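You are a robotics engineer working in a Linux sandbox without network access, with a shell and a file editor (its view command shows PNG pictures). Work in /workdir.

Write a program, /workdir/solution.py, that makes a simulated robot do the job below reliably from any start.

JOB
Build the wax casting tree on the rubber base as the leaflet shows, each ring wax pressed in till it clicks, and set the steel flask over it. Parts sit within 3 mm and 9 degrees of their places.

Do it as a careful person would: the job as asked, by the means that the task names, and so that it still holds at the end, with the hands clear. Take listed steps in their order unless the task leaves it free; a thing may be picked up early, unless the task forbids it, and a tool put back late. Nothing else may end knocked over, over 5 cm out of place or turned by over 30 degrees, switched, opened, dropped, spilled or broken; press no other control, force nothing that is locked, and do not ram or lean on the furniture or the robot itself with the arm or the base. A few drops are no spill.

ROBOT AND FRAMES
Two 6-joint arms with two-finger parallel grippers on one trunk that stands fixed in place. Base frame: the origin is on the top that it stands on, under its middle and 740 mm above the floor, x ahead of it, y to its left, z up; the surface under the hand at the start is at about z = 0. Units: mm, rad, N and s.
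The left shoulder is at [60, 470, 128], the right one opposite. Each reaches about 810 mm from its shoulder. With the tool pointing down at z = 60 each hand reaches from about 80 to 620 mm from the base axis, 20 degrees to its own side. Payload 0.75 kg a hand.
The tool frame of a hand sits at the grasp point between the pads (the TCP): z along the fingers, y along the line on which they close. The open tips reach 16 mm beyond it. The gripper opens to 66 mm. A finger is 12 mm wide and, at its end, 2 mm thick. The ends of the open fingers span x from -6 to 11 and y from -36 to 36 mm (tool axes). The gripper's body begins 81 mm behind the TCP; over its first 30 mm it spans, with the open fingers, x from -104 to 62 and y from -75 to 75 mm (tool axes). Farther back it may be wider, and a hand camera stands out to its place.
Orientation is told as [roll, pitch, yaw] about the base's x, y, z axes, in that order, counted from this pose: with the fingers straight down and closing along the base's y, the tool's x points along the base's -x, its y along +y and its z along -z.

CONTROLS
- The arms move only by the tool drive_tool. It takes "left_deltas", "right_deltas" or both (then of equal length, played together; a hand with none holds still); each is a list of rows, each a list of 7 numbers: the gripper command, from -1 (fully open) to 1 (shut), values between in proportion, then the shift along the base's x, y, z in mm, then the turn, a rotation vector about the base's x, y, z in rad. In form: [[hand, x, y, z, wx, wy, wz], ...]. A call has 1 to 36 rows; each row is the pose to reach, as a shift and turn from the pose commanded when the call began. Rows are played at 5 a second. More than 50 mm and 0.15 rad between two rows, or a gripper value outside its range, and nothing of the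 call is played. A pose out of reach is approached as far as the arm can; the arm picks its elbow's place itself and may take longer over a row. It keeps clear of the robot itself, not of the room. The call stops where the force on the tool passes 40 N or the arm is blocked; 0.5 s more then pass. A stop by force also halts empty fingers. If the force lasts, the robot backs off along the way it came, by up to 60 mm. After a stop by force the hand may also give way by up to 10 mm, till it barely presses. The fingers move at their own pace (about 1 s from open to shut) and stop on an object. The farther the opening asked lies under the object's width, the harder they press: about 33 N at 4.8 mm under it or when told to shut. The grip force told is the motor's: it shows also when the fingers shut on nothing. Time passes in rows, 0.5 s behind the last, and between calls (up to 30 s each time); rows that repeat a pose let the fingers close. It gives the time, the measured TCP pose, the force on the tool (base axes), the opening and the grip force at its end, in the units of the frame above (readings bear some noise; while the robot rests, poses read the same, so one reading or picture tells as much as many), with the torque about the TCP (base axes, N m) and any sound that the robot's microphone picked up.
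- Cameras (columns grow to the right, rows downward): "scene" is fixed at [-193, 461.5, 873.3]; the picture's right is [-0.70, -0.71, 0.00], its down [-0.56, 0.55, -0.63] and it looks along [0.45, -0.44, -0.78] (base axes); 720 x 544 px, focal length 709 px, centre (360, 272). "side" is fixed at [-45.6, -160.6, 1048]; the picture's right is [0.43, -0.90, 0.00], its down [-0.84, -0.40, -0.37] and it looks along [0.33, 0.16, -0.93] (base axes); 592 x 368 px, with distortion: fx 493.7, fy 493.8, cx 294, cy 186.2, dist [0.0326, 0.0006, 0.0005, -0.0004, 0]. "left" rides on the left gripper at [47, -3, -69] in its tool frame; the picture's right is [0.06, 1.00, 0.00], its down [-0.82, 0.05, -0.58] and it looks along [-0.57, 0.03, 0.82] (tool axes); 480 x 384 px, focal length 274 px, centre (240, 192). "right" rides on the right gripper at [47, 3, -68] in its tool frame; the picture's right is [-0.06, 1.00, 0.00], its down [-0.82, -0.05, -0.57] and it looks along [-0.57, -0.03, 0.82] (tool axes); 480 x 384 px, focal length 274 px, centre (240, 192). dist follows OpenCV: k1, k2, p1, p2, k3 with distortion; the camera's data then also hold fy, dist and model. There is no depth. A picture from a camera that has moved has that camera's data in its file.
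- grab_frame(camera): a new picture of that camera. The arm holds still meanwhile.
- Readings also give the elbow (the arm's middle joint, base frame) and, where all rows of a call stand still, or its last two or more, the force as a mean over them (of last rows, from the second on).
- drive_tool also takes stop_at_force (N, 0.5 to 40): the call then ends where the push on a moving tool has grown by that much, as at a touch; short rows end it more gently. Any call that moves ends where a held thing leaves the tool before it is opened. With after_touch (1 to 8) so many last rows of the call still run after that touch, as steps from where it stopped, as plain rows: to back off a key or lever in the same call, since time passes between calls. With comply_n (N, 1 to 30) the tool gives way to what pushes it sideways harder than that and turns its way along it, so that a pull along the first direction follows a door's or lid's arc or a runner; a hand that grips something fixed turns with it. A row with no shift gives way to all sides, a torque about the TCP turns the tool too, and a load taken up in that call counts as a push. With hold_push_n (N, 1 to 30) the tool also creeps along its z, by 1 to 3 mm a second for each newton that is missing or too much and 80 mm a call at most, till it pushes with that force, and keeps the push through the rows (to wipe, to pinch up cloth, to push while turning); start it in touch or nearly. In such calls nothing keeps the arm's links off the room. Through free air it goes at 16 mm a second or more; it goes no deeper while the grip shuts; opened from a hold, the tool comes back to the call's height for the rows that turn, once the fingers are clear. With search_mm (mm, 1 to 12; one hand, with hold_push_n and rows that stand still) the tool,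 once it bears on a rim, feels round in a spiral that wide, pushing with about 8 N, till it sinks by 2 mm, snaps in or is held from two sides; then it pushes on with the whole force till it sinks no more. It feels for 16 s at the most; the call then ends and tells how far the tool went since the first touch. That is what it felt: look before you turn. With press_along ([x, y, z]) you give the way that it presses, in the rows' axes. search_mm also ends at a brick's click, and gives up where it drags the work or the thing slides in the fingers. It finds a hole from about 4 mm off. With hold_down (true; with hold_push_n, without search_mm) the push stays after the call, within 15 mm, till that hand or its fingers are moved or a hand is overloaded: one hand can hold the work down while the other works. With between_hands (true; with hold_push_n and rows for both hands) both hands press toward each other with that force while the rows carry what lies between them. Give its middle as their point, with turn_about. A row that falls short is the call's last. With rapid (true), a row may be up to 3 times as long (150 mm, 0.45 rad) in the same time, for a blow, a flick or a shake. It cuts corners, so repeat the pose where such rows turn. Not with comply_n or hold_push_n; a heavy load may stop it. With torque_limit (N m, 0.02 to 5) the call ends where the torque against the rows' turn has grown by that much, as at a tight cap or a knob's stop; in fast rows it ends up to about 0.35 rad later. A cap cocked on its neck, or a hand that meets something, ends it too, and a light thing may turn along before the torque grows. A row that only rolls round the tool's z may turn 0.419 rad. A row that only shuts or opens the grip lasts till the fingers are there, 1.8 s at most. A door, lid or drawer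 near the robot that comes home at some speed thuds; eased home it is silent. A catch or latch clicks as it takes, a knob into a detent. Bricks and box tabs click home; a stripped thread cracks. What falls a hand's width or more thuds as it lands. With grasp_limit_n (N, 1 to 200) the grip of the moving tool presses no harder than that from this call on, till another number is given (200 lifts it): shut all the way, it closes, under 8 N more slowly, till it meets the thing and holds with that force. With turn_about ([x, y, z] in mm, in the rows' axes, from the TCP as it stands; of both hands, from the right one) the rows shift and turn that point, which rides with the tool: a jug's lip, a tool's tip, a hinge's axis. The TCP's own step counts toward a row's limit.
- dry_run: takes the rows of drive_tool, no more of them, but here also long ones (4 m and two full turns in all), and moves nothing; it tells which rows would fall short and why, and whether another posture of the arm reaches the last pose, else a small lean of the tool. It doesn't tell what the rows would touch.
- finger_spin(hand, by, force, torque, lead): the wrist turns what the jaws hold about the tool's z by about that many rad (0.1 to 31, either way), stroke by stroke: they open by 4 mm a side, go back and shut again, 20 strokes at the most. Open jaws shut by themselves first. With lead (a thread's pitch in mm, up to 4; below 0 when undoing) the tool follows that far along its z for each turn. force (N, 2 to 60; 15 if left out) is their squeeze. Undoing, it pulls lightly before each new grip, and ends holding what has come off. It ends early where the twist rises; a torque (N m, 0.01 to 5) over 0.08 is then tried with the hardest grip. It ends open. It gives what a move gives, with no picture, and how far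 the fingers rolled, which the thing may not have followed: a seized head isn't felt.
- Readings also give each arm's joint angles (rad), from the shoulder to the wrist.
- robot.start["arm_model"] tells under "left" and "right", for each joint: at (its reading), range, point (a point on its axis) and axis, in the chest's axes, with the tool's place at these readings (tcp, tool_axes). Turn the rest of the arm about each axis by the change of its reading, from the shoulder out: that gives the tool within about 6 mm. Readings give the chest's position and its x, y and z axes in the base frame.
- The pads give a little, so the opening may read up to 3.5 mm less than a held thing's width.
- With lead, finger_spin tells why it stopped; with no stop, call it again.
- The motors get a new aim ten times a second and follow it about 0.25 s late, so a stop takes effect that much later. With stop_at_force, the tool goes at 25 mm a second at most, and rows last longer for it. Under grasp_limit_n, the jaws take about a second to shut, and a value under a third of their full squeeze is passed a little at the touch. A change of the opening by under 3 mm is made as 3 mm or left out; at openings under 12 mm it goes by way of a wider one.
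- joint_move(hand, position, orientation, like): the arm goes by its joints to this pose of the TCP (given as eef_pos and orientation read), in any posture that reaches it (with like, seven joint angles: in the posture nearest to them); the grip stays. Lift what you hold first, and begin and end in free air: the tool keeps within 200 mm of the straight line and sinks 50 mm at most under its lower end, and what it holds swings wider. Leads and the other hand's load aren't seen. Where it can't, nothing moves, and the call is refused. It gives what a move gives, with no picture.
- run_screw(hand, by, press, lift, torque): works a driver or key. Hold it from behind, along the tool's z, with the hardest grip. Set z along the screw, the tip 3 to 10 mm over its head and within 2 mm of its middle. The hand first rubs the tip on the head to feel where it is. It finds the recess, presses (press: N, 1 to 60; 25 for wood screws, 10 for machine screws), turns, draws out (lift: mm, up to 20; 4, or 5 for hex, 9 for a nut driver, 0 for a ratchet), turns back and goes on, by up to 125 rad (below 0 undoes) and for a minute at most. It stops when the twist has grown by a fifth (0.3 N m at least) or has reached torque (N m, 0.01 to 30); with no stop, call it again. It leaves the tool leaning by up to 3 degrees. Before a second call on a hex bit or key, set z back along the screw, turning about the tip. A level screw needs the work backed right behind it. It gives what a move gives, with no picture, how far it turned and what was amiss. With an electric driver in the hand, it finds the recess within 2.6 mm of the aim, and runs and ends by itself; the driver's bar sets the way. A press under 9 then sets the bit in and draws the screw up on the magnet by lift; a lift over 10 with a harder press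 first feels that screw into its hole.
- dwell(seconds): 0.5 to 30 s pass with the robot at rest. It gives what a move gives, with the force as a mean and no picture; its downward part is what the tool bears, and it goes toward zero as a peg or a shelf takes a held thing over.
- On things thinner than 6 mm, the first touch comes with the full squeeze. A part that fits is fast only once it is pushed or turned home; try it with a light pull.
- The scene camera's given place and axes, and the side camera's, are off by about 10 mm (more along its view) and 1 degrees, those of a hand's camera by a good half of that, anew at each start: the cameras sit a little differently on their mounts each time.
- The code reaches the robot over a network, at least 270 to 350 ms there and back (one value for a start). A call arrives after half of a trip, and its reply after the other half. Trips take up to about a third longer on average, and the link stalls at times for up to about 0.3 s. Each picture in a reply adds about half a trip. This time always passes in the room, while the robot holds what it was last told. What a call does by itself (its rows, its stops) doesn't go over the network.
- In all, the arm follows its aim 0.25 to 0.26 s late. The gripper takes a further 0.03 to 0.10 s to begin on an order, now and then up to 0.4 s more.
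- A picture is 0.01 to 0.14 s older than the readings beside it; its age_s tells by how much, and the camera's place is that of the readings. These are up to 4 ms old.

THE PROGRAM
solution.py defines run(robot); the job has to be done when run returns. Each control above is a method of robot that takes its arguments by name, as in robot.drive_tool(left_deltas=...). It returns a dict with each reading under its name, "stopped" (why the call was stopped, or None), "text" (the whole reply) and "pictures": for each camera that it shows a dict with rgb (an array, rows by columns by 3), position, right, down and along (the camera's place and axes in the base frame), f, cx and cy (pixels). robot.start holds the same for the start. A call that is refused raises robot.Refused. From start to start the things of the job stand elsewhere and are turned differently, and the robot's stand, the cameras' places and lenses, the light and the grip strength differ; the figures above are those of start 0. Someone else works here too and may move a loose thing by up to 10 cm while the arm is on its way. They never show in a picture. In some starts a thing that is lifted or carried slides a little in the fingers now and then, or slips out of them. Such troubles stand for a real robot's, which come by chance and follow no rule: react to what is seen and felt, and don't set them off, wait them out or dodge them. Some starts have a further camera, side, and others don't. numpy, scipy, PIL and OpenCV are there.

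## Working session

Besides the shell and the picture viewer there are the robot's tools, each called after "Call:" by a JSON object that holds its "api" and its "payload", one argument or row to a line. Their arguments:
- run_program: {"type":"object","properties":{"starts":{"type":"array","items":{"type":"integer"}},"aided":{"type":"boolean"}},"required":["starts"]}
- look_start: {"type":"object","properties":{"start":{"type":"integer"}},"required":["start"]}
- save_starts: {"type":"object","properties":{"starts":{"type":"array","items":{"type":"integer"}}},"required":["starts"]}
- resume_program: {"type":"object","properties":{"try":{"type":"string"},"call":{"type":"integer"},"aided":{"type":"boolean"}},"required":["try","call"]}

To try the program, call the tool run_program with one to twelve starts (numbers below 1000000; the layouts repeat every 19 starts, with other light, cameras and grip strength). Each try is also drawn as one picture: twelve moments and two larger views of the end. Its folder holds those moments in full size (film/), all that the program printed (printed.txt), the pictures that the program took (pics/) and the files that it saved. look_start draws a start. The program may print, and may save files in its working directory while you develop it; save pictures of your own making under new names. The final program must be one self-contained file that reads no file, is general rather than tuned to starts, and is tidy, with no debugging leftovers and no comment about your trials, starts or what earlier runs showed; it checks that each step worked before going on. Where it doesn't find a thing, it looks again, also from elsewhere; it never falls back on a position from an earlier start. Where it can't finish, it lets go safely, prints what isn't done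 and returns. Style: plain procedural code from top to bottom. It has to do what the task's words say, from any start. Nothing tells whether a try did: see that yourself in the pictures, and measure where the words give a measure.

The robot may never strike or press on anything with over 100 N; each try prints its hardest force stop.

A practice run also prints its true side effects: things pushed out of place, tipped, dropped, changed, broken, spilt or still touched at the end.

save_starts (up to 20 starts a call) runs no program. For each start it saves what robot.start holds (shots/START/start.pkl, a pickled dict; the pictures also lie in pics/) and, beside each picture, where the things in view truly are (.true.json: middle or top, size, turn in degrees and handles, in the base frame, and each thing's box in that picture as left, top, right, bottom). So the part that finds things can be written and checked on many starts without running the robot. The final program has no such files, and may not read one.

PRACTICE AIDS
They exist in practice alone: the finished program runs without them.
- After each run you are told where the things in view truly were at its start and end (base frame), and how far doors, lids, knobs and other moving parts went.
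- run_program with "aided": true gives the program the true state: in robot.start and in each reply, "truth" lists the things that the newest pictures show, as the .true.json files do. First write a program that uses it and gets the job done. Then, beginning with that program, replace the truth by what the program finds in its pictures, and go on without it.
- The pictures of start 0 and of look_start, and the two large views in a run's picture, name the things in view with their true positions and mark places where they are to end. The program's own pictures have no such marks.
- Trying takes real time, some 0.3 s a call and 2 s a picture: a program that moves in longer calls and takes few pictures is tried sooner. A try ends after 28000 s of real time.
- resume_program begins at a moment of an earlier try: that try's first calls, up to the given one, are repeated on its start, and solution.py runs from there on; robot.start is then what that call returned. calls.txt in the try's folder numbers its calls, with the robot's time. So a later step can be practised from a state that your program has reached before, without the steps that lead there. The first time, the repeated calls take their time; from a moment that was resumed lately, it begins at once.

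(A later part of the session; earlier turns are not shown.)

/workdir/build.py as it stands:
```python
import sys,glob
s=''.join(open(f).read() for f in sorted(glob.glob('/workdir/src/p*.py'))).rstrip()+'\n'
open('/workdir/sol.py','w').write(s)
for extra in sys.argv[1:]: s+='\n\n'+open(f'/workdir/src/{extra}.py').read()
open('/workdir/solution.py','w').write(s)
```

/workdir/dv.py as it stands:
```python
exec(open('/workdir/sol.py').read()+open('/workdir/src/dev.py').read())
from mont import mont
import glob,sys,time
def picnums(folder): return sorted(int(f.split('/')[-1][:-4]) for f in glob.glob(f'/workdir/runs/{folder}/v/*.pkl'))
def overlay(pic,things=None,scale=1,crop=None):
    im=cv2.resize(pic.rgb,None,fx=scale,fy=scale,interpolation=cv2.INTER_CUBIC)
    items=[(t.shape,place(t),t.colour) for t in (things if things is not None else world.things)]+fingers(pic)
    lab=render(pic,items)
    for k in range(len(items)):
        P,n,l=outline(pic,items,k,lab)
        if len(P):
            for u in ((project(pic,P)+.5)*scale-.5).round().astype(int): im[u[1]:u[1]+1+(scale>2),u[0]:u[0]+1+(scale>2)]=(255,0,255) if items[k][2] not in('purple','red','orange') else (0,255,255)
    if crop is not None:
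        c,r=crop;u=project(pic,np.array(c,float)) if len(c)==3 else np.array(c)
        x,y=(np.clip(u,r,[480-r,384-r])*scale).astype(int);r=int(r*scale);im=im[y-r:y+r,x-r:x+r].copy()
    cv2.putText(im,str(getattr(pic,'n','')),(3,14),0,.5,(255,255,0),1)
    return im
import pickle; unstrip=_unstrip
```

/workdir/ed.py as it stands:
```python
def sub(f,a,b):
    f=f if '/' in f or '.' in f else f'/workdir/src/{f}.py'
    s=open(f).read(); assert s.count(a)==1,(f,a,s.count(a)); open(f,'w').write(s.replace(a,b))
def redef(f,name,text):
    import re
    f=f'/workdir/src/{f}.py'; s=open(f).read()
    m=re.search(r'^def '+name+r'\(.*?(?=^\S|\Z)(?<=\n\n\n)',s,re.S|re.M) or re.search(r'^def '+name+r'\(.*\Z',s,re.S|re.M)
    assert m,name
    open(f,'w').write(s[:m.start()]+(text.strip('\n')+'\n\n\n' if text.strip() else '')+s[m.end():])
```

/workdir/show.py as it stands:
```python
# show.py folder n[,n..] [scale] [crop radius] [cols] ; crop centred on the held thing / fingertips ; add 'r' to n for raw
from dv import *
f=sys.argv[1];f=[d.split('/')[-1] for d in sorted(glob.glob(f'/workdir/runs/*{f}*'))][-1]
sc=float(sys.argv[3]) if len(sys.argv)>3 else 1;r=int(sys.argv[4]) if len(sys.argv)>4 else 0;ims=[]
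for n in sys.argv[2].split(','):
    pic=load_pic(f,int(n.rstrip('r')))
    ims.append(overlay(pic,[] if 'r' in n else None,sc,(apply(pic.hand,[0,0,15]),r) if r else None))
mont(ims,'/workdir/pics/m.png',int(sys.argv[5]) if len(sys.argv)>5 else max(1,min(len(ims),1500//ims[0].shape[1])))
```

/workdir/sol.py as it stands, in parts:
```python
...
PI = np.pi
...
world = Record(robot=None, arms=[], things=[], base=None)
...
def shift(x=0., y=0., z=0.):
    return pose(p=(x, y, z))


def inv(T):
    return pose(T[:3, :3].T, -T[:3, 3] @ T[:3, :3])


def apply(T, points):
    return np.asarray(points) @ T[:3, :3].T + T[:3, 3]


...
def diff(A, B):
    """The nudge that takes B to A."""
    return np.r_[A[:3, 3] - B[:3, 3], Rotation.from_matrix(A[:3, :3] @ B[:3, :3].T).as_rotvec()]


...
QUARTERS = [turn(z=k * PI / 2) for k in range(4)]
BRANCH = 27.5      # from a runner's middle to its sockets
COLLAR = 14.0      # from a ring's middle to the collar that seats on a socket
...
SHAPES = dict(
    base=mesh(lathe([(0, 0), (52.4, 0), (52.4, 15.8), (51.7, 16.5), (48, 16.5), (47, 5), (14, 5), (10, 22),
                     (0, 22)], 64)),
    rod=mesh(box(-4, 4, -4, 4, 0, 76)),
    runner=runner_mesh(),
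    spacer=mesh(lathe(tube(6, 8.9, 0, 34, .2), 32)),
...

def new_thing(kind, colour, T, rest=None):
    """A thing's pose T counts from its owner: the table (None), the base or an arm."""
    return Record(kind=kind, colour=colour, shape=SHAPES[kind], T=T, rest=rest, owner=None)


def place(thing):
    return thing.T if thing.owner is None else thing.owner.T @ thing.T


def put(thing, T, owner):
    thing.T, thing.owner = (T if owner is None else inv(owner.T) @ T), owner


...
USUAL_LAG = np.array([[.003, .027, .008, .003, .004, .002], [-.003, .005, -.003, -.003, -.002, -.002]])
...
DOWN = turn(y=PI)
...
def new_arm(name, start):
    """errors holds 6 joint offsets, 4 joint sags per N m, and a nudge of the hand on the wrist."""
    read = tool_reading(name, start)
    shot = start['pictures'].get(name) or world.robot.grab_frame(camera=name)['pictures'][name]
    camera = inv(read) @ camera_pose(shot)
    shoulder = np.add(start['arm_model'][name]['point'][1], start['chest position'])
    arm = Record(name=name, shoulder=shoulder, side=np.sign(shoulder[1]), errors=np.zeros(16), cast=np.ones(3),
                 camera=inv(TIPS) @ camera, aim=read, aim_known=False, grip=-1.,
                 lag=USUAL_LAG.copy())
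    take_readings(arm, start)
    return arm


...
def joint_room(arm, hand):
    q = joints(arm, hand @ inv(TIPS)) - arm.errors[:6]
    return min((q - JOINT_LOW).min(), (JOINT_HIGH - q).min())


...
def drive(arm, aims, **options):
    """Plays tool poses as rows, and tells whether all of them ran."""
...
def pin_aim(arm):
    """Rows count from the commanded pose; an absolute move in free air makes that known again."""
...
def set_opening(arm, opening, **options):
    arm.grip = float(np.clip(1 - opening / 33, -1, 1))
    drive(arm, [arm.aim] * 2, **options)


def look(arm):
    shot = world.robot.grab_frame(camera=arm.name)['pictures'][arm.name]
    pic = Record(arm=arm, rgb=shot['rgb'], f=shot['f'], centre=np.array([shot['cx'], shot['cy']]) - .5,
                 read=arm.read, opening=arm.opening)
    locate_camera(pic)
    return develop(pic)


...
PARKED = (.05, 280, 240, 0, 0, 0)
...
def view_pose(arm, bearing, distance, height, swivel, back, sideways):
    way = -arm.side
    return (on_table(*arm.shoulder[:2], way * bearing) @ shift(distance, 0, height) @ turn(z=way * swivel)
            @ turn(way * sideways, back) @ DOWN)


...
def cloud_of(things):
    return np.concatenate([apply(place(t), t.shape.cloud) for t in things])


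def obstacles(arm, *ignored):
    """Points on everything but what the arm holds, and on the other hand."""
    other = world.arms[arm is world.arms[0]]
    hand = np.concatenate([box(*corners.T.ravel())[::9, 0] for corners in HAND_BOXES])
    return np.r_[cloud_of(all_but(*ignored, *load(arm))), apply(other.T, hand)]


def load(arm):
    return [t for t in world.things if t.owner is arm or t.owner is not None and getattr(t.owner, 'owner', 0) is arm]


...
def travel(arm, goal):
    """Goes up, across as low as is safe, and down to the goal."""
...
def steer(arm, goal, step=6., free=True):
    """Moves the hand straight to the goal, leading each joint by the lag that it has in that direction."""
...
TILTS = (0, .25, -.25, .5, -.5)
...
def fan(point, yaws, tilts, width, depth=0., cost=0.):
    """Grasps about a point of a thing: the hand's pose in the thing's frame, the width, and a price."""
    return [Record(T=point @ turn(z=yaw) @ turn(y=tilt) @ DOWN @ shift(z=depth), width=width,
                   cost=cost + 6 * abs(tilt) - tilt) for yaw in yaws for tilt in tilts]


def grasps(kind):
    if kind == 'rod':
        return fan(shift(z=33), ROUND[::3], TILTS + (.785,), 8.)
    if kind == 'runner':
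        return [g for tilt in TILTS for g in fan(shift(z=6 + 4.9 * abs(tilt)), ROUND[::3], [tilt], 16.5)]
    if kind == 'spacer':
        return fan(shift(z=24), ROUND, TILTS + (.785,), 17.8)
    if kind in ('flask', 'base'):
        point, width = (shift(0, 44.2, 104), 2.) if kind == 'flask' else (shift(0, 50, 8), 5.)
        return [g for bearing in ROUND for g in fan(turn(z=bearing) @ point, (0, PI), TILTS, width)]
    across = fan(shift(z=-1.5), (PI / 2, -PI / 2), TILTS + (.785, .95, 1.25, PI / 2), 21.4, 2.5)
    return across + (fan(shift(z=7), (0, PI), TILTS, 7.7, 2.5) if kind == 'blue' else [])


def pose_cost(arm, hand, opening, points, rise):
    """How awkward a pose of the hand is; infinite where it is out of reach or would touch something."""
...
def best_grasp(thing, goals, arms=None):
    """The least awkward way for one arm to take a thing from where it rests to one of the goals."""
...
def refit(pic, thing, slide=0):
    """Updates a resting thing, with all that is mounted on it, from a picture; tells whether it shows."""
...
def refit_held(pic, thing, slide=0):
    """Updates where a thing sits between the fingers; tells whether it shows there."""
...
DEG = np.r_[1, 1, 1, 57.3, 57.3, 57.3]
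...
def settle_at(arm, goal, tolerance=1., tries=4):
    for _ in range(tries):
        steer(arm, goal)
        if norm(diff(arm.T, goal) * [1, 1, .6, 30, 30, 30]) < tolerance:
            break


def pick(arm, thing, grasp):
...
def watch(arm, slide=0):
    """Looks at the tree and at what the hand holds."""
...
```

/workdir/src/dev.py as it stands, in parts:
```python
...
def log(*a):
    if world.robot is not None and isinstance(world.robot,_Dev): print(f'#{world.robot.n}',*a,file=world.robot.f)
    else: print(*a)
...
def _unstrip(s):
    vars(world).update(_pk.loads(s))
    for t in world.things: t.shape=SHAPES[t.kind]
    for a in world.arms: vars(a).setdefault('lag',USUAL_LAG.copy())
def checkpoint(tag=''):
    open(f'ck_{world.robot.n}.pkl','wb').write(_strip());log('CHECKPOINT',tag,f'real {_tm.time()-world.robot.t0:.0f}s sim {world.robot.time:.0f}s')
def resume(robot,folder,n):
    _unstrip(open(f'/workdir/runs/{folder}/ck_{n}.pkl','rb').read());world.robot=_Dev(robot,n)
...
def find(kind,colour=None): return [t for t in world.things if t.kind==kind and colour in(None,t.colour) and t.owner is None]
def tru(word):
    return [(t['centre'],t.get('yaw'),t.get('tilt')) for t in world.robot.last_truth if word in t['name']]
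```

Call:
{"api": "resume_program", "payload": {
  "try": "018_start0",
  "call": 142,
  "aided": true
}}

```text
start 0: the program ran to its end; ended at 250 s after 21 calls; force stops 0; side effects: none; picture: runs/019_start0/film.png
truly, at the start (base frame, mm): rubber sprue base middle [222.0, 23.0, 11.0], turned -16.0 degrees; red sprue rod middle [360.0, 120.0, 42.0], turned -90.0 degrees; orange wax runner middle [100.0, 189.0, 6.0], turned 65.0 degrees; red wax spacer middle [405.0, -145.0, 17.0], turned 177.0 degrees; yellow wax runner middle [442.0, 409.0, 6.0], turned -158.0 degrees; steel casting flask middle [372.0, -364.0, 60.0], turned -162.0 degrees; blue ring wax middle [270.0, 310.0, 25.0], turned 0.0 degrees; blue ring wax middle [270.0, 270.0, 25.0], turned 0.0 degrees; blue ring wax middle [270.0, 230.0, 25.0], turned 0.0 degrees; blue ring wax middle [270.0, 190.0, 25.0], turned 0.0 degrees; green ring wax middle [247.0, -87.0, 4.0], turned 140.0 degrees; green ring wax middle [416.0, -50.0, 4.0], turned -109.0 degrees; green ring wax middle [116.0, -90.0, 4.0], turned 36.0 degrees; green ring wax middle [407.0, 3.0, 4.0], turned -64.0 degrees; purple ring wax middle [311.0, -221.0, 5.0], turned -68.0 degrees; casting leaflet middle [586.0, 73.0, 133.0], turned -84.0 degrees
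truly, at the end (base frame, mm): rubber sprue base middle [218.0, 23.0, 11.0], turned -15.0 degrees; red sprue rod middle [240.0, 18.0, 48.0], turned 73.0 degrees; orange wax runner middle [226.0, 22.0, 31.0], turned -19.0 degrees; red wax spacer middle [405.0, -145.0, 17.0], turned 177.0 degrees; yellow wax runner middle [442.0, 409.0, 6.0], turned -158.0 degrees; steel casting flask middle [372.0, -364.0, 60.0], turned -162.0 degrees; blue ring wax middle [255.0, 12.0, 25.0], turned -18.0 degrees; green ring wax middle [247.0, -87.0, 4.0], turned 140.0 degrees; green ring wax middle [416.0, -50.0, 4.0], turned -109.0 degrees; green ring wax middle [116.0, -90.0, 4.0], turned 36.0 degrees; green ring wax middle [407.0, 3.0, 4.0], turned -64.0 degrees; purple ring wax middle [311.0, -221.0, 5.0], turned -68.0 degrees; casting leaflet middle [586.0, 73.0, 133.0], turned -84.0 degrees
```

```bash
cd /workdir && cat runs/019_start0/log.txt | cut -c1-260 | head -60 && cat runs/019_start0/replies.txt | cut -c1-260; ls runs/019_start0/v; python3 show.py 019 $(ls runs/019_start0/v | sed 's/.pkl/r/' | sort -n | tr '\n' ',' | sed 's/,$//') 1 0 3
```

```text
#144 held blue 0.77 190 [ 0.54  0.16  0.3   0.27  0.39 -0.08]
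#144 refit base 0.88 944 [-1.28 -0.46  0.48  0.63 -0.47  0.62] [223.44  23.38   1.3 ]
#146 held blue 0.82 205 [ 0.35  0.17  0.27  0.4   0.42 -0.21]
#146 refit base 0.85 1027 [-0.05 -0.26  0.06 -0.13 -0.03 -0.09] [223.4   23.12   1.36]
#149 CHECKPOINT in real 14s sim 230s
#151 PUSH 6 [ 0.83 -0.62 -1.45 -0.43 -0.53 -0.07] [1.1, -2.0, 8.4] None [([247.0, 12.0, 42.0], -16.0, 3)] [([221.0, 21.0, 29.0], -19.0, 6)] [([221.0, 21.0, 44.0], 71.0, 2)]
#153 PUSH 10 [ 2.89 -0.66 -3.29 -0.77 -0.93  0.06] [1.7, -3.2, 12.2] None [([248.0, 12.0, 40.0], -16.0, 2)] [([222.0, 21.0, 29.0], -18.0, 10)] [([223.0, 20.0, 45.0], 71.0, 6)]
#155 PUSH 14 [ 6.02 -0.12 -6.36 -0.81 -1.27  0.47] [3.0, -3.5, 16.4] None [([251.0, 12.0, 38.0], -15.0, 7)] [([223.0, 20.0, 30.0], -16.0, 14)] [([226.0, 19.0, 45.0], 73.0, 10)]
#157 PUSH 18 [  9.86  -0.65 -12.11  -1.31  -1.79   0.76] [3.6, -2.8, 20.6] None [] [([224.0, 20.0, 31.0], -16.0, 22)] [([228.0, 18.0, 47.0], 73.0, 15)]
#159 PUSH 22 [ 16.77   2.58 -30.3   -1.29  -2.07   1.36] [7.4, -7.1, 15.0] snap [] [([228.0, 20.0, 33.0], -14.0, 46)] [([238.0, 16.0, 48.0], 75.0, 34)]
#159 time: 244.3
left_eef_pos: [266.8, 11.0, 40.8]
left_orientation: [0.019, -0.059, -0.25]
left_ft_force: [7.4, -7.1, 15.0]
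left_mean force: [6.09, -6.81, 18.1]
left_torque: [0.12, 0.18, 0.03]
left_opening: 6.2
left_finger_force: 32.9
left_joint angles: [1.171, 0.595, 0.0, 1.326, -0.063, 1.201, 0.942]
left_elbow: [144.9, 270.1, 342.9]
right_eef_pos: [343.7, -455.5, 251.0]
right_orientation: [0.005, 0.015, 0.051]
right_ft_force: [1.1, -0.7, 0.2]
right_mean force: [-0.04, -0.14, 0.0]
right_torque: [0.02, 0.0, 0.02]
right_opening: 65.9
right_finger_force: 0.0
right_joint angles: [0.049, -0.236, 0.0, 1.751, 0.005, 1.644, -0.003]
right_elbow: [47.8, -471.0, 433.9]
left joints allow a turn about the tool's z of: [4.014, -2.094]
chest position: [-0.0, 0.1, 128.0]
chest axes: [[1.0, 0.0, 0.0001], [0.0, 1.0, 0.0], [-0.0001, 0.0, 1.0]]
heard: snap
#163 refit base 0.45 686 [-3.04  2.28 -0.58 -1.5   0.98 -5.09] [220.35  25.4    0.78]
#163 TROUBLE the tree is not where it was
#143 t221.5 drive {'left_deltas': 11} [251.0, 11.1, 113.1] F[0.4, -1.1, 4.5] o6.2 g32.8 
#145 t224.3 drive {'left_deltas': 7} [249.6, 12.3, 83.8] F[0.8, -1.8, 4.7] o6.2 g32.6 
#147 t226.3 drive {'left_deltas': 3} [250.9, 11.2, 80.9] F[0.7, -1.0, 4.6] o6.2 g33.2 
#148 t227.8 drive {'left_deltas': 3} [250.5, 11.1, 80.8] F[-1.0, 2.7, -1.3] o6.2 g33.2 
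#149 t229.8 drive {'left_deltas': 6} [250.2, 12.4, 71.2] F[1.1, -2.0, 5.3] o6.2 g32.5 
#150 t232.4 drive {'left_deltas': 8, 'hold_push_n': 6} [250.6, 11.1, 69.3] F[1.1, -2.0, 8.4] o6.2 g32.3 
#152 t235.3 drive {'left_deltas': 8, 'hold_push_n': 10} [252.5, 10.7, 67.5] F[1.7, -3.2, 12.2] o6.2 g32.7 
#154 t238.3 drive {'left_deltas': 8, 'hold_push_n': 14} [255.6, 10.5, 64.5] F[3.0, -3.5, 16.4] o6.2 g33.2 
#156 t241.4 drive {'left_deltas': 8, 'hold_push_n': 18} [259.1, 9.3, 58.8] F[3.6, -2.8, 20.6] o6.2 g32.8 
#158 t244.3 drive {'left_deltas': 8, 'hold_push_n': 22} [266.8, 11.0, 40.8] F[7.4, -7.1, 15.0] o6.2 g32.9 {'heard': 'snap'}
#160 t246.5 drive {'left_deltas': 2} [266.9, 11.3, 39.7] F[-0.6, 1.6, -0.6] o15.1 g0.1 {'left hand out of reach, approached as far as the arm can': "row 1 (row 1: the arm can't take that pose from this posture; short by 0.0 mm and 0.052 rad)"}
#161 t248.2 drive {'left_deltas': 4} [248.7, 18.7, 66.4] F[0.1, -2.1, -6.5] o15.1 g0.0 
#162 t249.3 joint {} [266.0, 14.6, 93.3] F[-5.5, 12.0, -1.8] o15.1 g0.1 
144.pkl
146.pkl
151.pkl
153.pkl
155.pkl
157.pkl
159.pkl
163.pkl
```

View /workdir/pics/m.png

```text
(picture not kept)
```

```bash
cd /workdir
cat > src/e1.py <<'EOF'
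def reach_for(arm,thing,grasp):
    top = cloud_of([thing])[:, 2].max()
    rise = top - (place(thing) @ grasp.T)[2, 3]
    set_opening(arm, grasp.width + 16)
    travel(arm, shift(z=rise + 30) @ place(thing) @ grasp.T)
    refit(look(arm), thing, 25)
    settle_at(arm, shift(z=rise + 8) @ place(thing) @ grasp.T, 1.5)
    refit(look(arm), thing)
    settle_at(arm, shift(z=3) @ place(thing) @ grasp.T)
    refit(look(arm), thing)
    steer(arm, place(thing) @ grasp.T, free=False)
def run(robot):
    resume(robot,'011_start0',46)
    run_=find('runner','orange')[0]
    try:
      for k in range(2):
        r=find('blue')[0]
        plan=best_grasp(r,[run_.T@shift(*apply(QUARTERS[2*k],[BRANCH,0,12+COLLAR]))@Q for Q in QUARTERS[::2]]);log('plan',plan.cost,plan.arm.name,plan.grasp.width)
        arm=plan.arm;F=lambda:arm.reply.get(arm.name+'_mean force')
        pick(arm,r,plan.grasp);seat=inv(run_.T)@plan.goal
        hand_for=lambda h:run_.T@seat@shift(z=h)@inv(r.T)
        offset=lambda:diff(inv(run_.T@seat)@place(r),np.eye(4))
        def w(s=0):
            pic=look(arm);refit_held(pic,r);refit(pic,run_,s)
        travel(arm,hand_for(35));w(20);steer(arm,hand_for(14));w();settle_at(arm,hand_for(10.5),.8,3)
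        steer(arm,hand_for(3),2.5,False);w();checkpoint('in');log('IN',offset()*DEG,tru('blue'))
        for n in (1,2,3,4,5,6,7,8,10,12,14,16,18,20,22,26,30):
            drive(arm,[arm.aim]*6,hold_push_n=n)
            log('PUSH',n,offset()*DEG,F(),arm.reply.get('heard'))
            if arm.reply.get('heard'): break
        w();log('IN',offset()*DEG,tru('blue'))
        arm.grip=1-15/33;drive(arm,[arm.aim]*2)
        drive(arm,[shift(z=15*k)@arm.aim for k in range(1,5)]);put(r,run_.T@seat,None);r.kind='green';r.colour='blue';pin_aim(arm);look(arm)
        log('AFTER',tru('blue'),tru('orange'))
      for kind in ('blue','green','purple'):
            r=find(kind,kind)[0]
            best=None
            for arm in world.arms:
                pts=obstacles(arm,r)
                for g in grasps(kind):
                    if g.width>20:
                        c=g.cost+pose_cost(arm,place(r)@g.T,g.width+10,pts,35)
                        if best is None or c<best[0]: best=(c,arm,g)
            c,arm,grasp=best;log(kind,c,arm.name,grasp.T)
            reach_for(arm,r,grasp)
            for n in (3,5,7,9,11,13,15,18,21,24,28,33):
                set_opening(arm,0,grasp_limit_n=n);log('GRIP',kind,n,arm.opening,arm.reply[arm.name+'_finger_force'],arm.reply.get('heard'))
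                if n==7: look(arm)
                if arm.reply.get('heard'): break
            look(arm);set_opening(arm,35);steer(arm,shift(z=50)@arm.T)
            travel(arm,view_pose(arm,*PARKED))
    except Trouble as e: log('TROUBLE',e)
EOF
python3 - <<'EOF'
from ed import *
sub('p6',"    across = fan(shift(z=-1.5), (PI / 2, -PI / 2), TILTS + (.785, .95, 1.25, PI / 2), 21.4, 2.5)","    across = fan(shift(z=-1.5), (PI / 2, -PI / 2), TILTS + (.785, .95, 1.25, PI / 2), 21.4, 2.5, 20)")
EOF
python3 build.py dev e1
```

```text
(no output)
```

Call:
{"api": "resume_program", "payload": {
  "try": "011_start0",
  "call": 46,
  "aided": true
}}

```text
start 0: the program ran to its end; ended at 308 s after 145 calls; force stops 0; side effects: tree band0 broken; tree signet1 broken; tree dome broken; picture: runs/020_start0/film.png
truly, at the start (base frame, mm): rubber sprue base middle [222.0, 23.0, 11.0], turned -16.0 degrees; red sprue rod middle [360.0, 120.0, 42.0], turned -90.0 degrees; orange wax runner middle [100.0, 189.0, 6.0], turned 65.0 degrees; red wax spacer middle [405.0, -145.0, 17.0], turned 177.0 degrees; yellow wax runner middle [442.0, 409.0, 6.0], turned -158.0 degrees; steel casting flask middle [372.0, -364.0, 60.0], turned -162.0 degrees; blue ring wax middle [270.0, 310.0, 25.0], turned 0.0 degrees; blue ring wax middle [270.0, 270.0, 25.0], turned 0.0 degrees; blue ring wax middle [270.0, 230.0, 25.0], turned 0.0 degrees; blue ring wax middle [270.0, 190.0, 25.0], turned 0.0 degrees; green ring wax middle [247.0, -87.0, 4.0], turned 140.0 degrees; green ring wax middle [416.0, -50.0, 4.0], turned -109.0 degrees; green ring wax middle [116.0, -90.0, 4.0], turned 36.0 degrees; green ring wax middle [407.0, 3.0, 4.0], turned -64.0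 degrees; purple ring wax middle [311.0, -221.0, 5.0], turned -68.0 degrees; casting leaflet middle [586.0, 73.0, 133.0], turned -84.0 degrees
truly, at the end (base frame, mm): rubber sprue base middle [222.0, 23.0, 11.0], turned -16.0 degrees; red sprue rod middle [360.0, 120.0, 42.0], turned -90.0 degrees; orange wax runner middle [101.0, 189.0, 6.0], turned 68.0 degrees; red wax spacer middle [405.0, -145.0, 17.0], turned 177.0 degrees; yellow wax runner middle [442.0, 409.0, 6.0], turned -158.0 degrees; steel casting flask middle [372.0, -364.0, 60.0], turned -162.0 degrees; blue ring wax middle [270.0, 310.0, 25.0], turned -1.0 degrees; blue ring wax middle [270.0, 270.0, 25.0], turned 0.0 degrees; blue ring wax middle [90.0, 164.0, 21.0], turned -113.0 degrees; blue ring wax middle [111.0, 215.0, 21.0], turned -113.0 degrees; green ring wax middle [247.0, -87.0, 4.0], turned 140.0 degrees; green ring wax middle [418.0, -47.0, 4.0], turned -109.0 degrees; green ring wax middle [116.0, -90.0, 4.0], turned 36.0 degrees; green ring wax middle [407.0, 3.0, 4.0], turned -64.0 degrees; purple ring wax middle [313.0, -225.0, 5.0], turned -70.0 degrees
```

```bash
cd /workdir && grep -v -e refit -e held runs/020_start0/log.txt | cut -c1-200 | head -100
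```

```text
#46 plan 2.7083307334351274 left 7.7
#56 gripped blue 6.2 [-0.97 -1.21 -1.1  -0.1   0.09 -0.06]
#66 CHECKPOINT in real 27s sim 101s
#66 IN [ 0.48  0.57  3.92 -0.01 -0.05  0.11] [([270.0, 310.0, 25.0], 0.0, 0), ([270.0, 270.0, 25.0], 0.0, 0), ([270.0, 230.0, 25.0], 0.0, 0), ([111.0, 215.0, 27.0], -115.0, 2)]
#67 PUSH 1 [ 0.56  0.84  2.42 -0.01 -0.04  0.11] [0.2, -0.64, 4.51] None
#68 PUSH 2 [ 0.46  0.59 -1.39 -0.01 -0.1   0.12] [0.12, -0.96, 5.01] None
#69 PUSH 3 [ 0.46  0.59 -1.49 -0.01 -0.1   0.12] [0.13, 0.93, 6.49] None
#70 PUSH 4 [ 0.73  0.75 -1.69  0.11 -0.1   0.12] [0.19, 1.61, 8.01] None
#71 PUSH 5 [ 0.82  0.79 -1.69  0.11 -0.1   0.12] [-0.48, 1.12, 9.02] None
#72 PUSH 6 [ 0.95  0.83 -1.79  0.11 -0.21  0.12] [-0.59, 1.03, 9.58] None
#73 PUSH 7 [ 0.95  0.83 -1.89  0.11 -0.21  0.12] [-0.13, -0.49, 11.17] None
#74 PUSH 8 [ 0.94  0.87 -1.9   0.22 -0.21  0.12] [-0.06, -0.44, 11.62] None
#75 PUSH 10 [ 0.86  1.02 -2.9   0.11 -0.21  0.12] [-0.57, 2.05, 14.03] snap
#76 IN [ 1.39  0.74 -3.01  0.12 -0.2  -0.71] [([270.0, 310.0, 25.0], 0.0, 0), ([270.0, 270.0, 25.0], 0.0, 0), ([270.0, 230.0, 25.0], 0.0, 0), ([111.0, 215.0, 21.0], -115.0, 2)]
#80 AFTER [([270.0, 310.0, 25.0], 0.0, 0), ([270.0, 270.0, 25.0], 0.0, 0), ([270.0, 230.0, 25.0], 0.0, 0), ([111.0, 214.0, 21.0], -115.0, 0)] [([100.0, 189.0, 6.0], 66.0, 0)]
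#80 plan 2.706214205834455 left 7.7
#91 gripped blue 6.4 [ 2.12 -1.35 -0.6   0.15  0.34 -0.18]
#103 CHECKPOINT in real 87s sim 161s
#103 IN [ 0.17  0.85  3.94  0.03 -0.13  0.4 ] [([270.0, 310.0, 25.0], 0.0, 0), ([270.0, 270.0, 25.0], 0.0, 0), ([90.0, 165.0, 28.0], -113.0, 2), ([111.0, 214.0, 21.0], -115.0, 0)]
#104 PUSH 1 [-0.11  0.73  2.64  0.03 -0.13  0.4 ] [-0.44, -1.05, 4.44] None
#105 PUSH 2 [ 0.02  0.68  2.34  0.03 -0.13  0.4 ] [-0.27, -1.18, 6.06] None
#106 PUSH 3 [ 0.64  1.07 -2.48  0.09 -0.24  0.52] [0.03, -1.01, 5.64] None
#107 PUSH 4 [ 0.69  1.21 -2.58  0.09 -0.24  0.52] [-0.56, 0.6, 7.89] None
#108 PUSH 5 [ 0.83  1.25 -2.59  0.09 -0.36  0.52] [-0.53, 0.98, 8.79] None
#109 PUSH 6 [ 0.92  1.29 -2.59  0.09 -0.36  0.52] [-0.49, 1.42, 9.36] None
#110 PUSH 7 [ 1.01  1.33 -2.69  0.09 -0.36  0.52] [-0.44, 1.95, 10.49] None
#111 PUSH 8 [ 1.12  1.38 -2.7   0.15 -0.41  0.64] [-0.33, 0.71, 11.35] None
#112 PUSH 10 [ 0.82  1.4  -3.7   0.27 -0.47  0.53] [-0.23, -0.11, 13.44] snap
#113 IN [ 1.57  0.53 -3.93  0.28 -0.62 -1.25] [([270.0, 310.0, 25.0], 0.0, 0), ([270.0, 270.0, 25.0], 0.0, 0), ([90.0, 164.0, 21.0], -113.0, 1), ([111.0, 215.0, 21.0], -114.0, 0)]
#117 AFTER [([270.0, 310.0, 25.0], 0.0, 0), ([270.0, 270.0, 25.0], 0.0, 0), ([90.0, 164.0, 21.0], -113.0, 0), ([111.0, 215.0, 21.0], -113.0, 0)] [([101.0, 189.0, 6.0], 68.0, 0)]
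#117 blue 21.776561268221823 left [[-0.  1.  0.  0.]
 [ 1.  0. -0. -0.]
 [-0.  0. -1. -4.]
 [ 0.  0.  0.  1.]]
#126 GRIP blue 3 21.3 3.6 None
#127 GRIP blue 5 21.3 3.8 None
#128 GRIP blue 7 21.1 6.6 None
#130 GRIP blue 9 20.9 9.4 None
#131 GRIP blue 11 20.9 9.2 None
#132 GRIP blue 13 20.7 13.1 None
#133 GRIP blue 15 20.7 12.8 None
#134 GRIP blue 18 20.6 16.5 None
#135 GRIP blue 21 19.9 17.8 None
#136 GRIP blue 24 19.9 17.6 None
#137 GRIP blue 28 18.6 22.0 crack
#141 green 26.733864021767246 right [[-0.   -1.   -0.   -0.  ]
 [-0.58  0.   -0.81 -2.03]
 [ 0.81  0.   -0.58 -2.95]
 [ 0.    0.    0.    1.  ]]
#152 GRIP green 3 37.9 2.9 None
#153 GRIP green 5 33.7 3.4 None
#154 GRIP green 7 23.2 3.5 None
#156 GRIP green 9 21.1 8.4 None
#157 GRIP green 11 20.9 8.9 None
#158 GRIP green 13 20.9 12.6 None
#159 GRIP green 15 20.9 13.3 None
#160 GRIP green 18 20.6 15.9 None
#161 GRIP green 21 20.3 18.2 None
#162 GRIP green 24 20.2 18.5 None
#163 GRIP green 28 18.8 21.6 crack
#167 purple 28.98346939208931 right [[-0.   -1.   -0.   -0.  ]
 [-0.32  0.   -0.95 -2.37]
 [ 0.95  0.   -0.32 -2.29]
 [ 0.    0.    0.    1.  ]]
#176 GRIP purple 3 30.0 4.6 None
#177 GRIP purple 5 30.0 3.7 None
#178 GRIP purple 7 22.0 7.5 None
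#180 GRIP purple 9 21.8 6.7 None
#181 GRIP purple 11 21.6 8.7 None
#182 GRIP purple 13 21.4 12.6 None
#183 GRIP purple 15 21.3 12.2 None
#184 GRIP purple 18 21.1 16.2 None
#185 GRIP purple 21 20.9 18.3 None
#186 GRIP purple 24 20.9 18.4 None
#187 GRIP purple 28 19.6 22.2 crack
```

```bash
cd /workdir
python3 - <<'EOF'
from ed import *
redef('p1','new_thing','''def new_thing(kind, colour, T, rest=None):
    """A thing's pose T counts from its owner: the table (None), another thing or an arm."""
    return Record(kind=kind, colour=colour, shape=SHAPES[kind], T=T, rest=rest, owner=None)''')
redef('p1','place','''def place(thing):
    return thing.T if thing.owner is None else place(thing.owner) @ thing.T''')
redef('p1','put','''def put(thing, T, owner):
    thing.T, thing.owner = (T if owner is None else inv(place(owner)) @ T), owner''')
redef('p1','tree','''def load(owner):
    """All that an arm holds, or that is mounted on a thing."""
    return [u for t in world.things if t.owner is owner for u in [t] + load(t)]


def tree():
    return [world.base] + load(world.base)''')
redef('p5','load','')
sub('p3',"""aim_known=False, grip=-1.,
                 lag=USUAL_LAG.copy())""","""aim_known=False, grip=-1., lag=USUAL_LAG.copy(), owner=None)""")
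sub('dev',"vars(a).setdefault('lag',USUAL_LAG.copy())","vars(a).setdefault('lag',USUAL_LAG.copy());a.owner=None")
EOF
cat > src/e1.py <<'EOF'
def run(robot):
    resume(robot,'018_start0',165)
    base=world.base
    try:
      for k in (2,1,3):
        r=find('blue')[0]
        plan=best_grasp(r,[base.T@shift(*apply(QUARTERS[k],[BRANCH,0,34+COLLAR]))@Q for Q in QUARTERS[::2]]);log('plan',plan.cost,plan.arm.name,plan.grasp.width)
        arm=plan.arm;F=lambda:arm.reply.get(arm.name+'_mean force')
        set_opening(arm,30,grasp_limit_n=10)
        pick(arm,r,plan.grasp);seat=world.seat=inv(base.T)@plan.goal;checkpoint('picked')
        hand_for=lambda h:base.T@seat@shift(z=h)@inv(r.T)
        offset=lambda:diff(inv(base.T@seat)@place(r),np.eye(4))
        T=lambda:([t for t in tru('blue') if t[0][1]<100],tru('orange'),tru('rod'))
        travel(arm,hand_for(35));watch(arm,20);steer(arm,hand_for(14));watch(arm);settle_at(arm,hand_for(8),.8,3)
        steer(arm,hand_for(-1.5),2.5,False)
        look(arm);log('IN',offset()*DEG,F(),T())
        set_opening(arm,arm.opening+8);put(r,base.T@seat,base)
        steer(arm,shift(z=55)@arm.T);watch(arm);checkpoint('ring');log('LOOSE',T())
        if k==1: continue
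        goals=[base.T@shift(z=60)@QUARTERS[(k+j)%4]@DOWN for j in (1,3)]
        G=inv(base.T)@max(goals,key=lambda g:joint_room(arm,g))
        set_opening(arm,53)
        travel(arm,base.T@shift(z=35)@G);watch(arm,20);steer(arm,base.T@shift(z=10)@G);watch(arm);settle_at(arm,base.T@shift(z=4)@G,.8,3);checkpoint('over')
        for n in (3,8,12,15,18,21,24,27,30):
            drive(arm,[arm.aim]*6,hold_push_n=n,press_along=[0,0,-1])
            if n in(3,18,30): look(arm);log(T())
            log('PUSH',n,diff(arm.T,base.T@G)*DEG,F(),arm.opening,arm.reply.get('heard'))
        drive(arm,[shift(z=5*k)@arm.aim for k in range(1,12)]);pin_aim(arm);watch(arm);log('PRESSED',T());checkpoint('pressed')
    except Trouble as e: log('TROUBLE',e)
EOF
python3 build.py dev e1
```

```text
(no output)
```

Call:
{"api": "resume_program", "payload": {
  "try": "018_start0",
  "call": 165,
  "aided": true
}}

```text
start 0: the program ran to its end; ended at 459 s after 123 calls; force stops 0; side effects: none; picture: runs/021_start0/film.png
truly, at the start (base frame, mm): rubber sprue base middle [222.0, 23.0, 11.0], turned -16.0 degrees; red sprue rod middle [360.0, 120.0, 42.0], turned -90.0 degrees; orange wax runner middle [100.0, 189.0, 6.0], turned 65.0 degrees; red wax spacer middle [405.0, -145.0, 17.0], turned 177.0 degrees; yellow wax runner middle [442.0, 409.0, 6.0], turned -158.0 degrees; steel casting flask middle [372.0, -364.0, 60.0], turned -162.0 degrees; blue ring wax middle [270.0, 310.0, 25.0], turned 0.0 degrees; blue ring wax middle [270.0, 270.0, 25.0], turned 0.0 degrees; blue ring wax middle [270.0, 230.0, 25.0], turned 0.0 degrees; blue ring wax middle [270.0, 190.0, 25.0], turned 0.0 degrees; green ring wax middle [247.0, -87.0, 4.0], turned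 140.0 degrees; green ring wax middle [416.0, -50.0, 4.0], turned -109.0 degrees; green ring wax middle [116.0, -90.0, 4.0], turned 36.0 degrees; green ring wax middle [407.0, 3.0, 4.0], turned -64.0 degrees; purple ring wax middle [311.0, -221.0, 5.0], turned -68.0 degrees; casting leaflet middle [586.0, 73.0, 133.0], turned -84.0 degrees
truly, at the end (base frame, mm): rubber sprue base middle [221.0, 18.0, 11.0], turned -16.0 degrees; red sprue rod middle [222.0, 17.0, 44.0], turned 75.0 degrees; orange wax runner middle [222.0, 17.0, 28.0], turned -15.0 degrees; red wax spacer middle [405.0, -145.0, 17.0], turned 177.0 degrees; yellow wax runner middle [442.0, 409.0, 6.0], turned -158.0 degrees; steel casting flask middle [372.0, -364.0, 60.0], turned -162.0 degrees; blue ring wax middle [229.0, 44.0, 43.0], turned 166.0 degrees; blue ring wax middle [214.0, -10.0, 44.0], turned 159.0 degrees; blue ring wax middle [195.0, 25.0, 43.0], turned 155.0 degrees; blue ring wax middle [248.0, 10.0, 44.0], turned -34.0 degrees; green ring wax middle [247.0, -87.0, 4.0], turned 140.0 degrees; green ring wax middle [416.0, -50.0, 4.0], turned -109.0 degrees; green ring wax middle [116.0, -90.0, 4.0], turned 36.0 degrees; green ring wax middle [407.0, 3.0, 4.0], turned -64.0 degrees; purple ring wax middle [311.0, -221.0, 5.0], turned -68.0 degrees; casting leaflet middle [586.0, 73.0, 133.0], turned -84.0 degrees
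```

```bash
cd /workdir && grep -v -e refit -e held runs/021_start0/log.txt | sed 's/\.0\([],]\)/\1/g' | cut -c1-250 | head -100
```

```text
#165 plan 2.877530362392743 left 7.7
#177 gripped blue 6.4 [ 0.25  0.34 -1.64 -0.02 -0.12  0.05]
#180 CHECKPOINT picked real 16s sim 270s
#187 IN [ 0.48  1.07 -0.15  0.02 -0.1  -0.01] None ([([195, 30, 44], 159, 2), ([247, 14, 45], -17, 2)], [([221, 22, 28], -16, 2)], [([221, 22, 44], 74, 1)])
#190 CHECKPOINT ring real 40s sim 291s
#190 LOOSE ([([195, 30, 44], 157, 0), ([248, 14, 44], -15, 0)], [([221, 22, 28], -16, 0)], [([221, 22, 44], 74, 1)])
#198 CHECKPOINT over real 48s sim 305s
#200 ([([195, 30, 44], 157, 0), ([248, 14, 44], -15, 0)], [([221, 22, 28], -16, 0)], [([221, 22, 44], 74, 1)])
#200 PUSH 3 [ 1.12 -2.28  0.96 -0.88 -0.47 -0.  ] [1, -3.48, -0.26] 52.5 None
#201 PUSH 8 [ 3.4  -4.3  -2.2  -1.77 -0.69  0.14] [2.3, -6.32, 9.38] 52.5 None
#202 PUSH 12 [ 3.74 -4.98 -2.31 -2.11 -0.83  0.15] [2.7, -6.56, 14.17] 52.5 None
#203 PUSH 15 [ 4.7  -6.1  -2.94 -2.57 -1.    0.17] [2.4, -5.37, 16.76] 52.6 snap
#205 ([([195, 27, 42], 155, 5), ([248, 13, 44], -22, 2)], [([221, 21, 28], -15, 1)], [([221, 21, 44], 75, 1)])
#205 PUSH 18 [ 4.68 -7.12 -3.16 -3.05 -1.22  0.19] [2.1, -4.07, 20.07] 52.6 None
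#206 PUSH 21 [ 5.08 -7.78 -3.37 -3.29 -1.22  0.2 ] [1.09, -1.48, 22.62] 52.6 None
#207 PUSH 24 [ 5.43 -8.5  -3.69 -3.74 -1.32  0.1 ] [1.14, -2.57, 26.39] 52.6 None
#208 PUSH 27 [ 6.59 -9.92 -4.41 -4.21 -1.49  0.13] [1.44, -2.29, 29.17] 52.6 None
#210 ([([195, 25, 42], 157, 6), ([248, 12, 44], -32, 5)], [([221, 19, 28], -13, 1)], [([221, 18, 44], 75, 4)])
#210 PUSH 30 [  6.93 -11.    -4.83  -4.53  -1.58   0.15] [1.79, -2.05, 32.92] 52.6 None
#213 PRESSED ([([194, 26, 43], 158, 0), ([247, 15, 44], -27, 0)], [([221, 20, 28], -12, 0)], [([221, 20, 44], 78, 0)])
#213 CHECKPOINT pressed real 83s sim 329s
#213 plan 5.841977278053779 left 7.7
#223 gripped blue 6.4 [-0.72  0.29 -1.78 -0.21  0.05  0.28]
#226 CHECKPOINT picked real 101s sim 351s
#233 IN [-0.55  0.06 -1.56 -0.12 -0.09 -0.18] None ([([227, 47, 43], 168, 2), ([194, 28, 43], 155, 3), ([247, 13, 44], -36, 3)], [([220, 20, 28], -15, 3)], [([220, 20, 44], 74, 1)])
#236 CHECKPOINT ring real 122s sim 371s
#236 LOOSE ([([227, 46, 44], 168, 0), ([194, 27, 43], 155, 0), ([247, 12, 44], -34, 0)], [([220, 20, 28], -15, 0)], [([220, 20, 44], 74, 1)])
#236 plan 5.91456439077894 left 7.7
#252 gripped blue 6.6 [-0.26 -1.33 -2.51  0.26  0.11  0.14]
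#255 CHECKPOINT picked real 145s sim 402s
#264 IN [ 0.82  0.74 -1.67  0.1  -0.02  0.09] None ([([227, 46, 45], 169, 2), ([213, -7, 43], 165, 1), ([194, 27, 43], 155, 2), ([247, 12, 44], -34, 2)], [([220, 20, 28], -15, 2)], [([220, 20, 44], 75, 1)])
#267 CHECKPOINT ring real 169s sim 425s
#267 LOOSE ([([228, 47, 44], 167, 0), ([213, -6, 44], 163, 0), ([194, 28, 43], 155, 0), ([247, 13, 44], -34, 0)], [([220, 20, 28], -15, 0)], [([221, 20, 44], 75, 0)])
#273 CHECKPOINT over real 175s sim 434s
#275 ([([228, 46, 44], 167, 1), ([213, -7, 44], 163, 1), ([194, 27, 43], 155, 0), ([247, 13, 44], -34, 0)], [([220, 20, 28], -15, 0)], [([221, 20, 44], 75, 0)])
#275 PUSH 3 [-0.31 -1.33 -0.66 -0.17 -0.13 -0.17] [0.56, -1.49, 6.51] 52.6 None
#276 PUSH 8 [-0.19 -1.55 -0.75 -0.26 -0.23 -0.17] [0.84, -2.65, 11.17] 52.6 None
#277 PUSH 12 [ 0.58 -3.37 -1.04 -0.72 -0.41 -0.17] [1.85, -4.75, 14.25] 52.6 None
#278 PUSH 15 [ 1.02 -4.18 -1.52 -1.16 -0.53 -0.18] [1.94, -4.88, 16.9] 52.6 snap
#280 ([([229, 44, 43], 167, 6), ([215, -9, 44], 163, 4), ([195, 25, 43], 156, 1), ([248, 11, 43], -33, 1)], [([221, 18, 28], -14, 1)], [([222, 17, 44], 76, 4)])
#280 PUSH 18 [ 1.56 -4.65 -1.5  -1.43 -0.64 -0.18] [1.49, -3.2, 19.91] 52.6 None
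#281 PUSH 21 [ 1.91 -5.   -1.39 -1.65 -0.82 -0.18] [1.51, -2.52, 23.37] 52.8 None
#282 PUSH 24 [ 3.05 -5.57 -1.87 -1.97 -0.91 -0.13] [1.08, -1.6, 26.67] 52.9 None
#283 PUSH 27 [ 4.31 -5.94 -1.85 -2.27 -1.13 -0.14] [1.31, -0.75, 29.9] 53.1 None
#285 ([([232, 42, 42], 166, 10), ([217, -11, 44], 163, 10), ([198, 24, 45], 155, 5), ([250, 9, 42], -34, 5)], [([223, 17, 28], -16, 5)], [([224, 16, 44], 74, 7)])
#285 PUSH 30 [ 6.1  -6.81 -2.13 -2.63 -1.4   0.08] [2.19, -2.21, 33.84] 53.1 None
#288 PRESSED ([([229, 44, 43], 166, 0), ([214, -10, 44], 159, 0), ([195, 25, 43], 155, 0), ([248, 10, 44], -34, 0)], [([222, 17, 28], -15, 0)], [([222, 17, 44], 75, 2)])
#288 CHECKPOINT pressed real 213s sim 458s
```

```bash
cd /workdir && python3 show.py 021 200r,205r,210r,275r,280r,285r 1 0 3; sed -n '/^#19[0-9]\|^#20[0-9]\|^#21[0-2]\|^#27[0-9]\|^#28/p' runs/021_start0/replies.txt | sed "s/'press_along': \[0, 0, -1\]//" | cut -c1-150
```

```text
#191 t292.8 drive {'left_deltas': 2} [192.6, 32.6, 124.4] F[2.0, -6.8, -4.2] o52.5 g0.0 
#192 t296.5 drive {'left_deltas': 14} [224.8, 16.7, 121.2] F[1.1, -2.2, 4.3] o52.5 g0.1 
#194 t299.5 drive {'left_deltas': 8} [220.8, 18.6, 87.9] F[0.2, -2.4, 4.2] o52.5 g0.0 
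#196 t301.7 drive {'left_deltas': 4} [223.4, 19.9, 82.6] F[2.2, -5.2, 3.7] o52.5 g0.2 
#197 t303.2 drive {'left_deltas': 3} [222.3, 20.7, 79.6] F[2.3, -5.3, 2.4] o52.5 g0.1 
#198 t304.6 drive {'left_deltas': 3} [222.1, 20.7, 80.0] F[-1.2, 1.8, -4.2] o52.5 g0.1 
#199 t306.7 drive {'left_deltas': 6, 'hold_push_n': 3, } [223.3, 17.6, 78.8] F[1.9, -5.8, 2.9] o52.5 g0.1 
#201 t309.2 drive {'left_deltas': 6, 'hold_push_n': 8, } [225.5, 15.8, 75.7] F[2.8, -8.4, 12.5] o52.5 g0.2 
#202 t311.3 drive {'left_deltas': 6, 'hold_push_n': 12, } [225.8, 15.2, 75.6] F[2.9, -6.8, 14.8] o52.5 g0.0 
#203 t313.3 drive {'left_deltas': 6, 'hold_push_n': 15, } [226.7, 14.2, 75.0] F[2.6, -5.6, 17.8] o52.6 g0.1 {'heard': 'snap'}
#204 t315.4 drive {'left_deltas': 6, 'hold_push_n': 18, } [226.6, 13.3, 74.8] F[2.8, -3.1, 21.5] o52.6 g0.2 
#206 t317.9 drive {'left_deltas': 6, 'hold_push_n': 21, } [227.0, 12.7, 74.6] F[1.6, -0.8, 23.5] o52.6 g0.4 
#207 t320.0 drive {'left_deltas': 6, 'hold_push_n': 24, } [227.3, 12.1, 74.3] F[2.0, -2.3, 26.0] o52.6 g0.6 
#208 t322.1 drive {'left_deltas': 6, 'hold_push_n': 27, } [228.4, 10.8, 73.6] F[1.6, -2.3, 30.2] o52.6 g0.2 
#209 t324.1 drive {'left_deltas': 6, 'hold_push_n': 30, } [228.7, 9.8, 73.2] F[2.1, -1.0, 32.6] o52.6 g0.3 
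#211 t327.7 drive {'left_deltas': 11} [223.0, 20.6, 84.8] F[0.0, 2.2, -5.3] o52.5 g0.0 
#212 t328.8 joint {} [226.3, 12.9, 107.1] F[0.8, -1.7, -6.4] o52.5 g0.0 
#271 t431.8 drive {'left_deltas': 6} [219.8, 23.5, 88.4] F[1.3, -1.2, 4.0] o52.6 g0.2 
#273 t433.9 drive {'left_deltas': 4} [218.4, 22.1, 82.0] F[0.4, -1.0, 3.6] o52.6 g0.0 
#274 t436.0 drive {'left_deltas': 6, 'hold_push_n': 3, } [218.2, 20.9, 77.3] F[1.2, -0.8, 10.3] o52.6 g0.5 
#276 t438.6 drive {'left_deltas': 6, 'hold_push_n': 8, } [218.3, 20.7, 77.2] F[1.0, -2.8, 12.1] o52.6 g0.3 
#277 t440.7 drive {'left_deltas': 6, 'hold_push_n': 12, } [219.0, 19.0, 76.9] F[3.3, -4.9, 15.5] o52.6 g0.0 
#278 t442.7 drive {'left_deltas': 6, 'hold_push_n': 15, } [219.4, 18.3, 76.4] F[3.0, -5.3, 17.5] o52.6 g0.2 {'heard': 'snap'}
#279 t444.8 drive {'left_deltas': 6, 'hold_push_n': 18, } [219.9, 17.9, 76.4] F[0.7, -1.7, 21.0] o52.6 g0.4 
#281 t447.4 drive {'left_deltas': 6, 'hold_push_n': 21, } [220.2, 17.6, 76.5] F[1.3, -2.9, 25.9] o52.8 g1.1 
#282 t449.4 drive {'left_deltas': 6, 'hold_push_n': 24, } [221.3, 17.1, 76.0] F[1.0, -1.2, 27.5] o52.9 g0.9 
#283 t451.5 drive {'left_deltas': 6, 'hold_push_n': 27, } [222.5, 16.8, 76.0] F[1.8, 0.4, 30.8] o53.1 g0.9 
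#284 t453.5 drive {'left_deltas': 6, 'hold_push_n': 30, } [224.2, 16.0, 75.7] F[2.0, -3.4, 33.4] o53.1 g1.6 
#286 t457.1 drive {'left_deltas': 11} [216.2, 23.2, 91.1] F[0.0, 0.9, -6.2] o52.6 g0.1 
#287 t458.1 joint {} [221.6, 18.2, 110.3] F[0.5, -1.9, -5.2] o52.6 g0.1 
```

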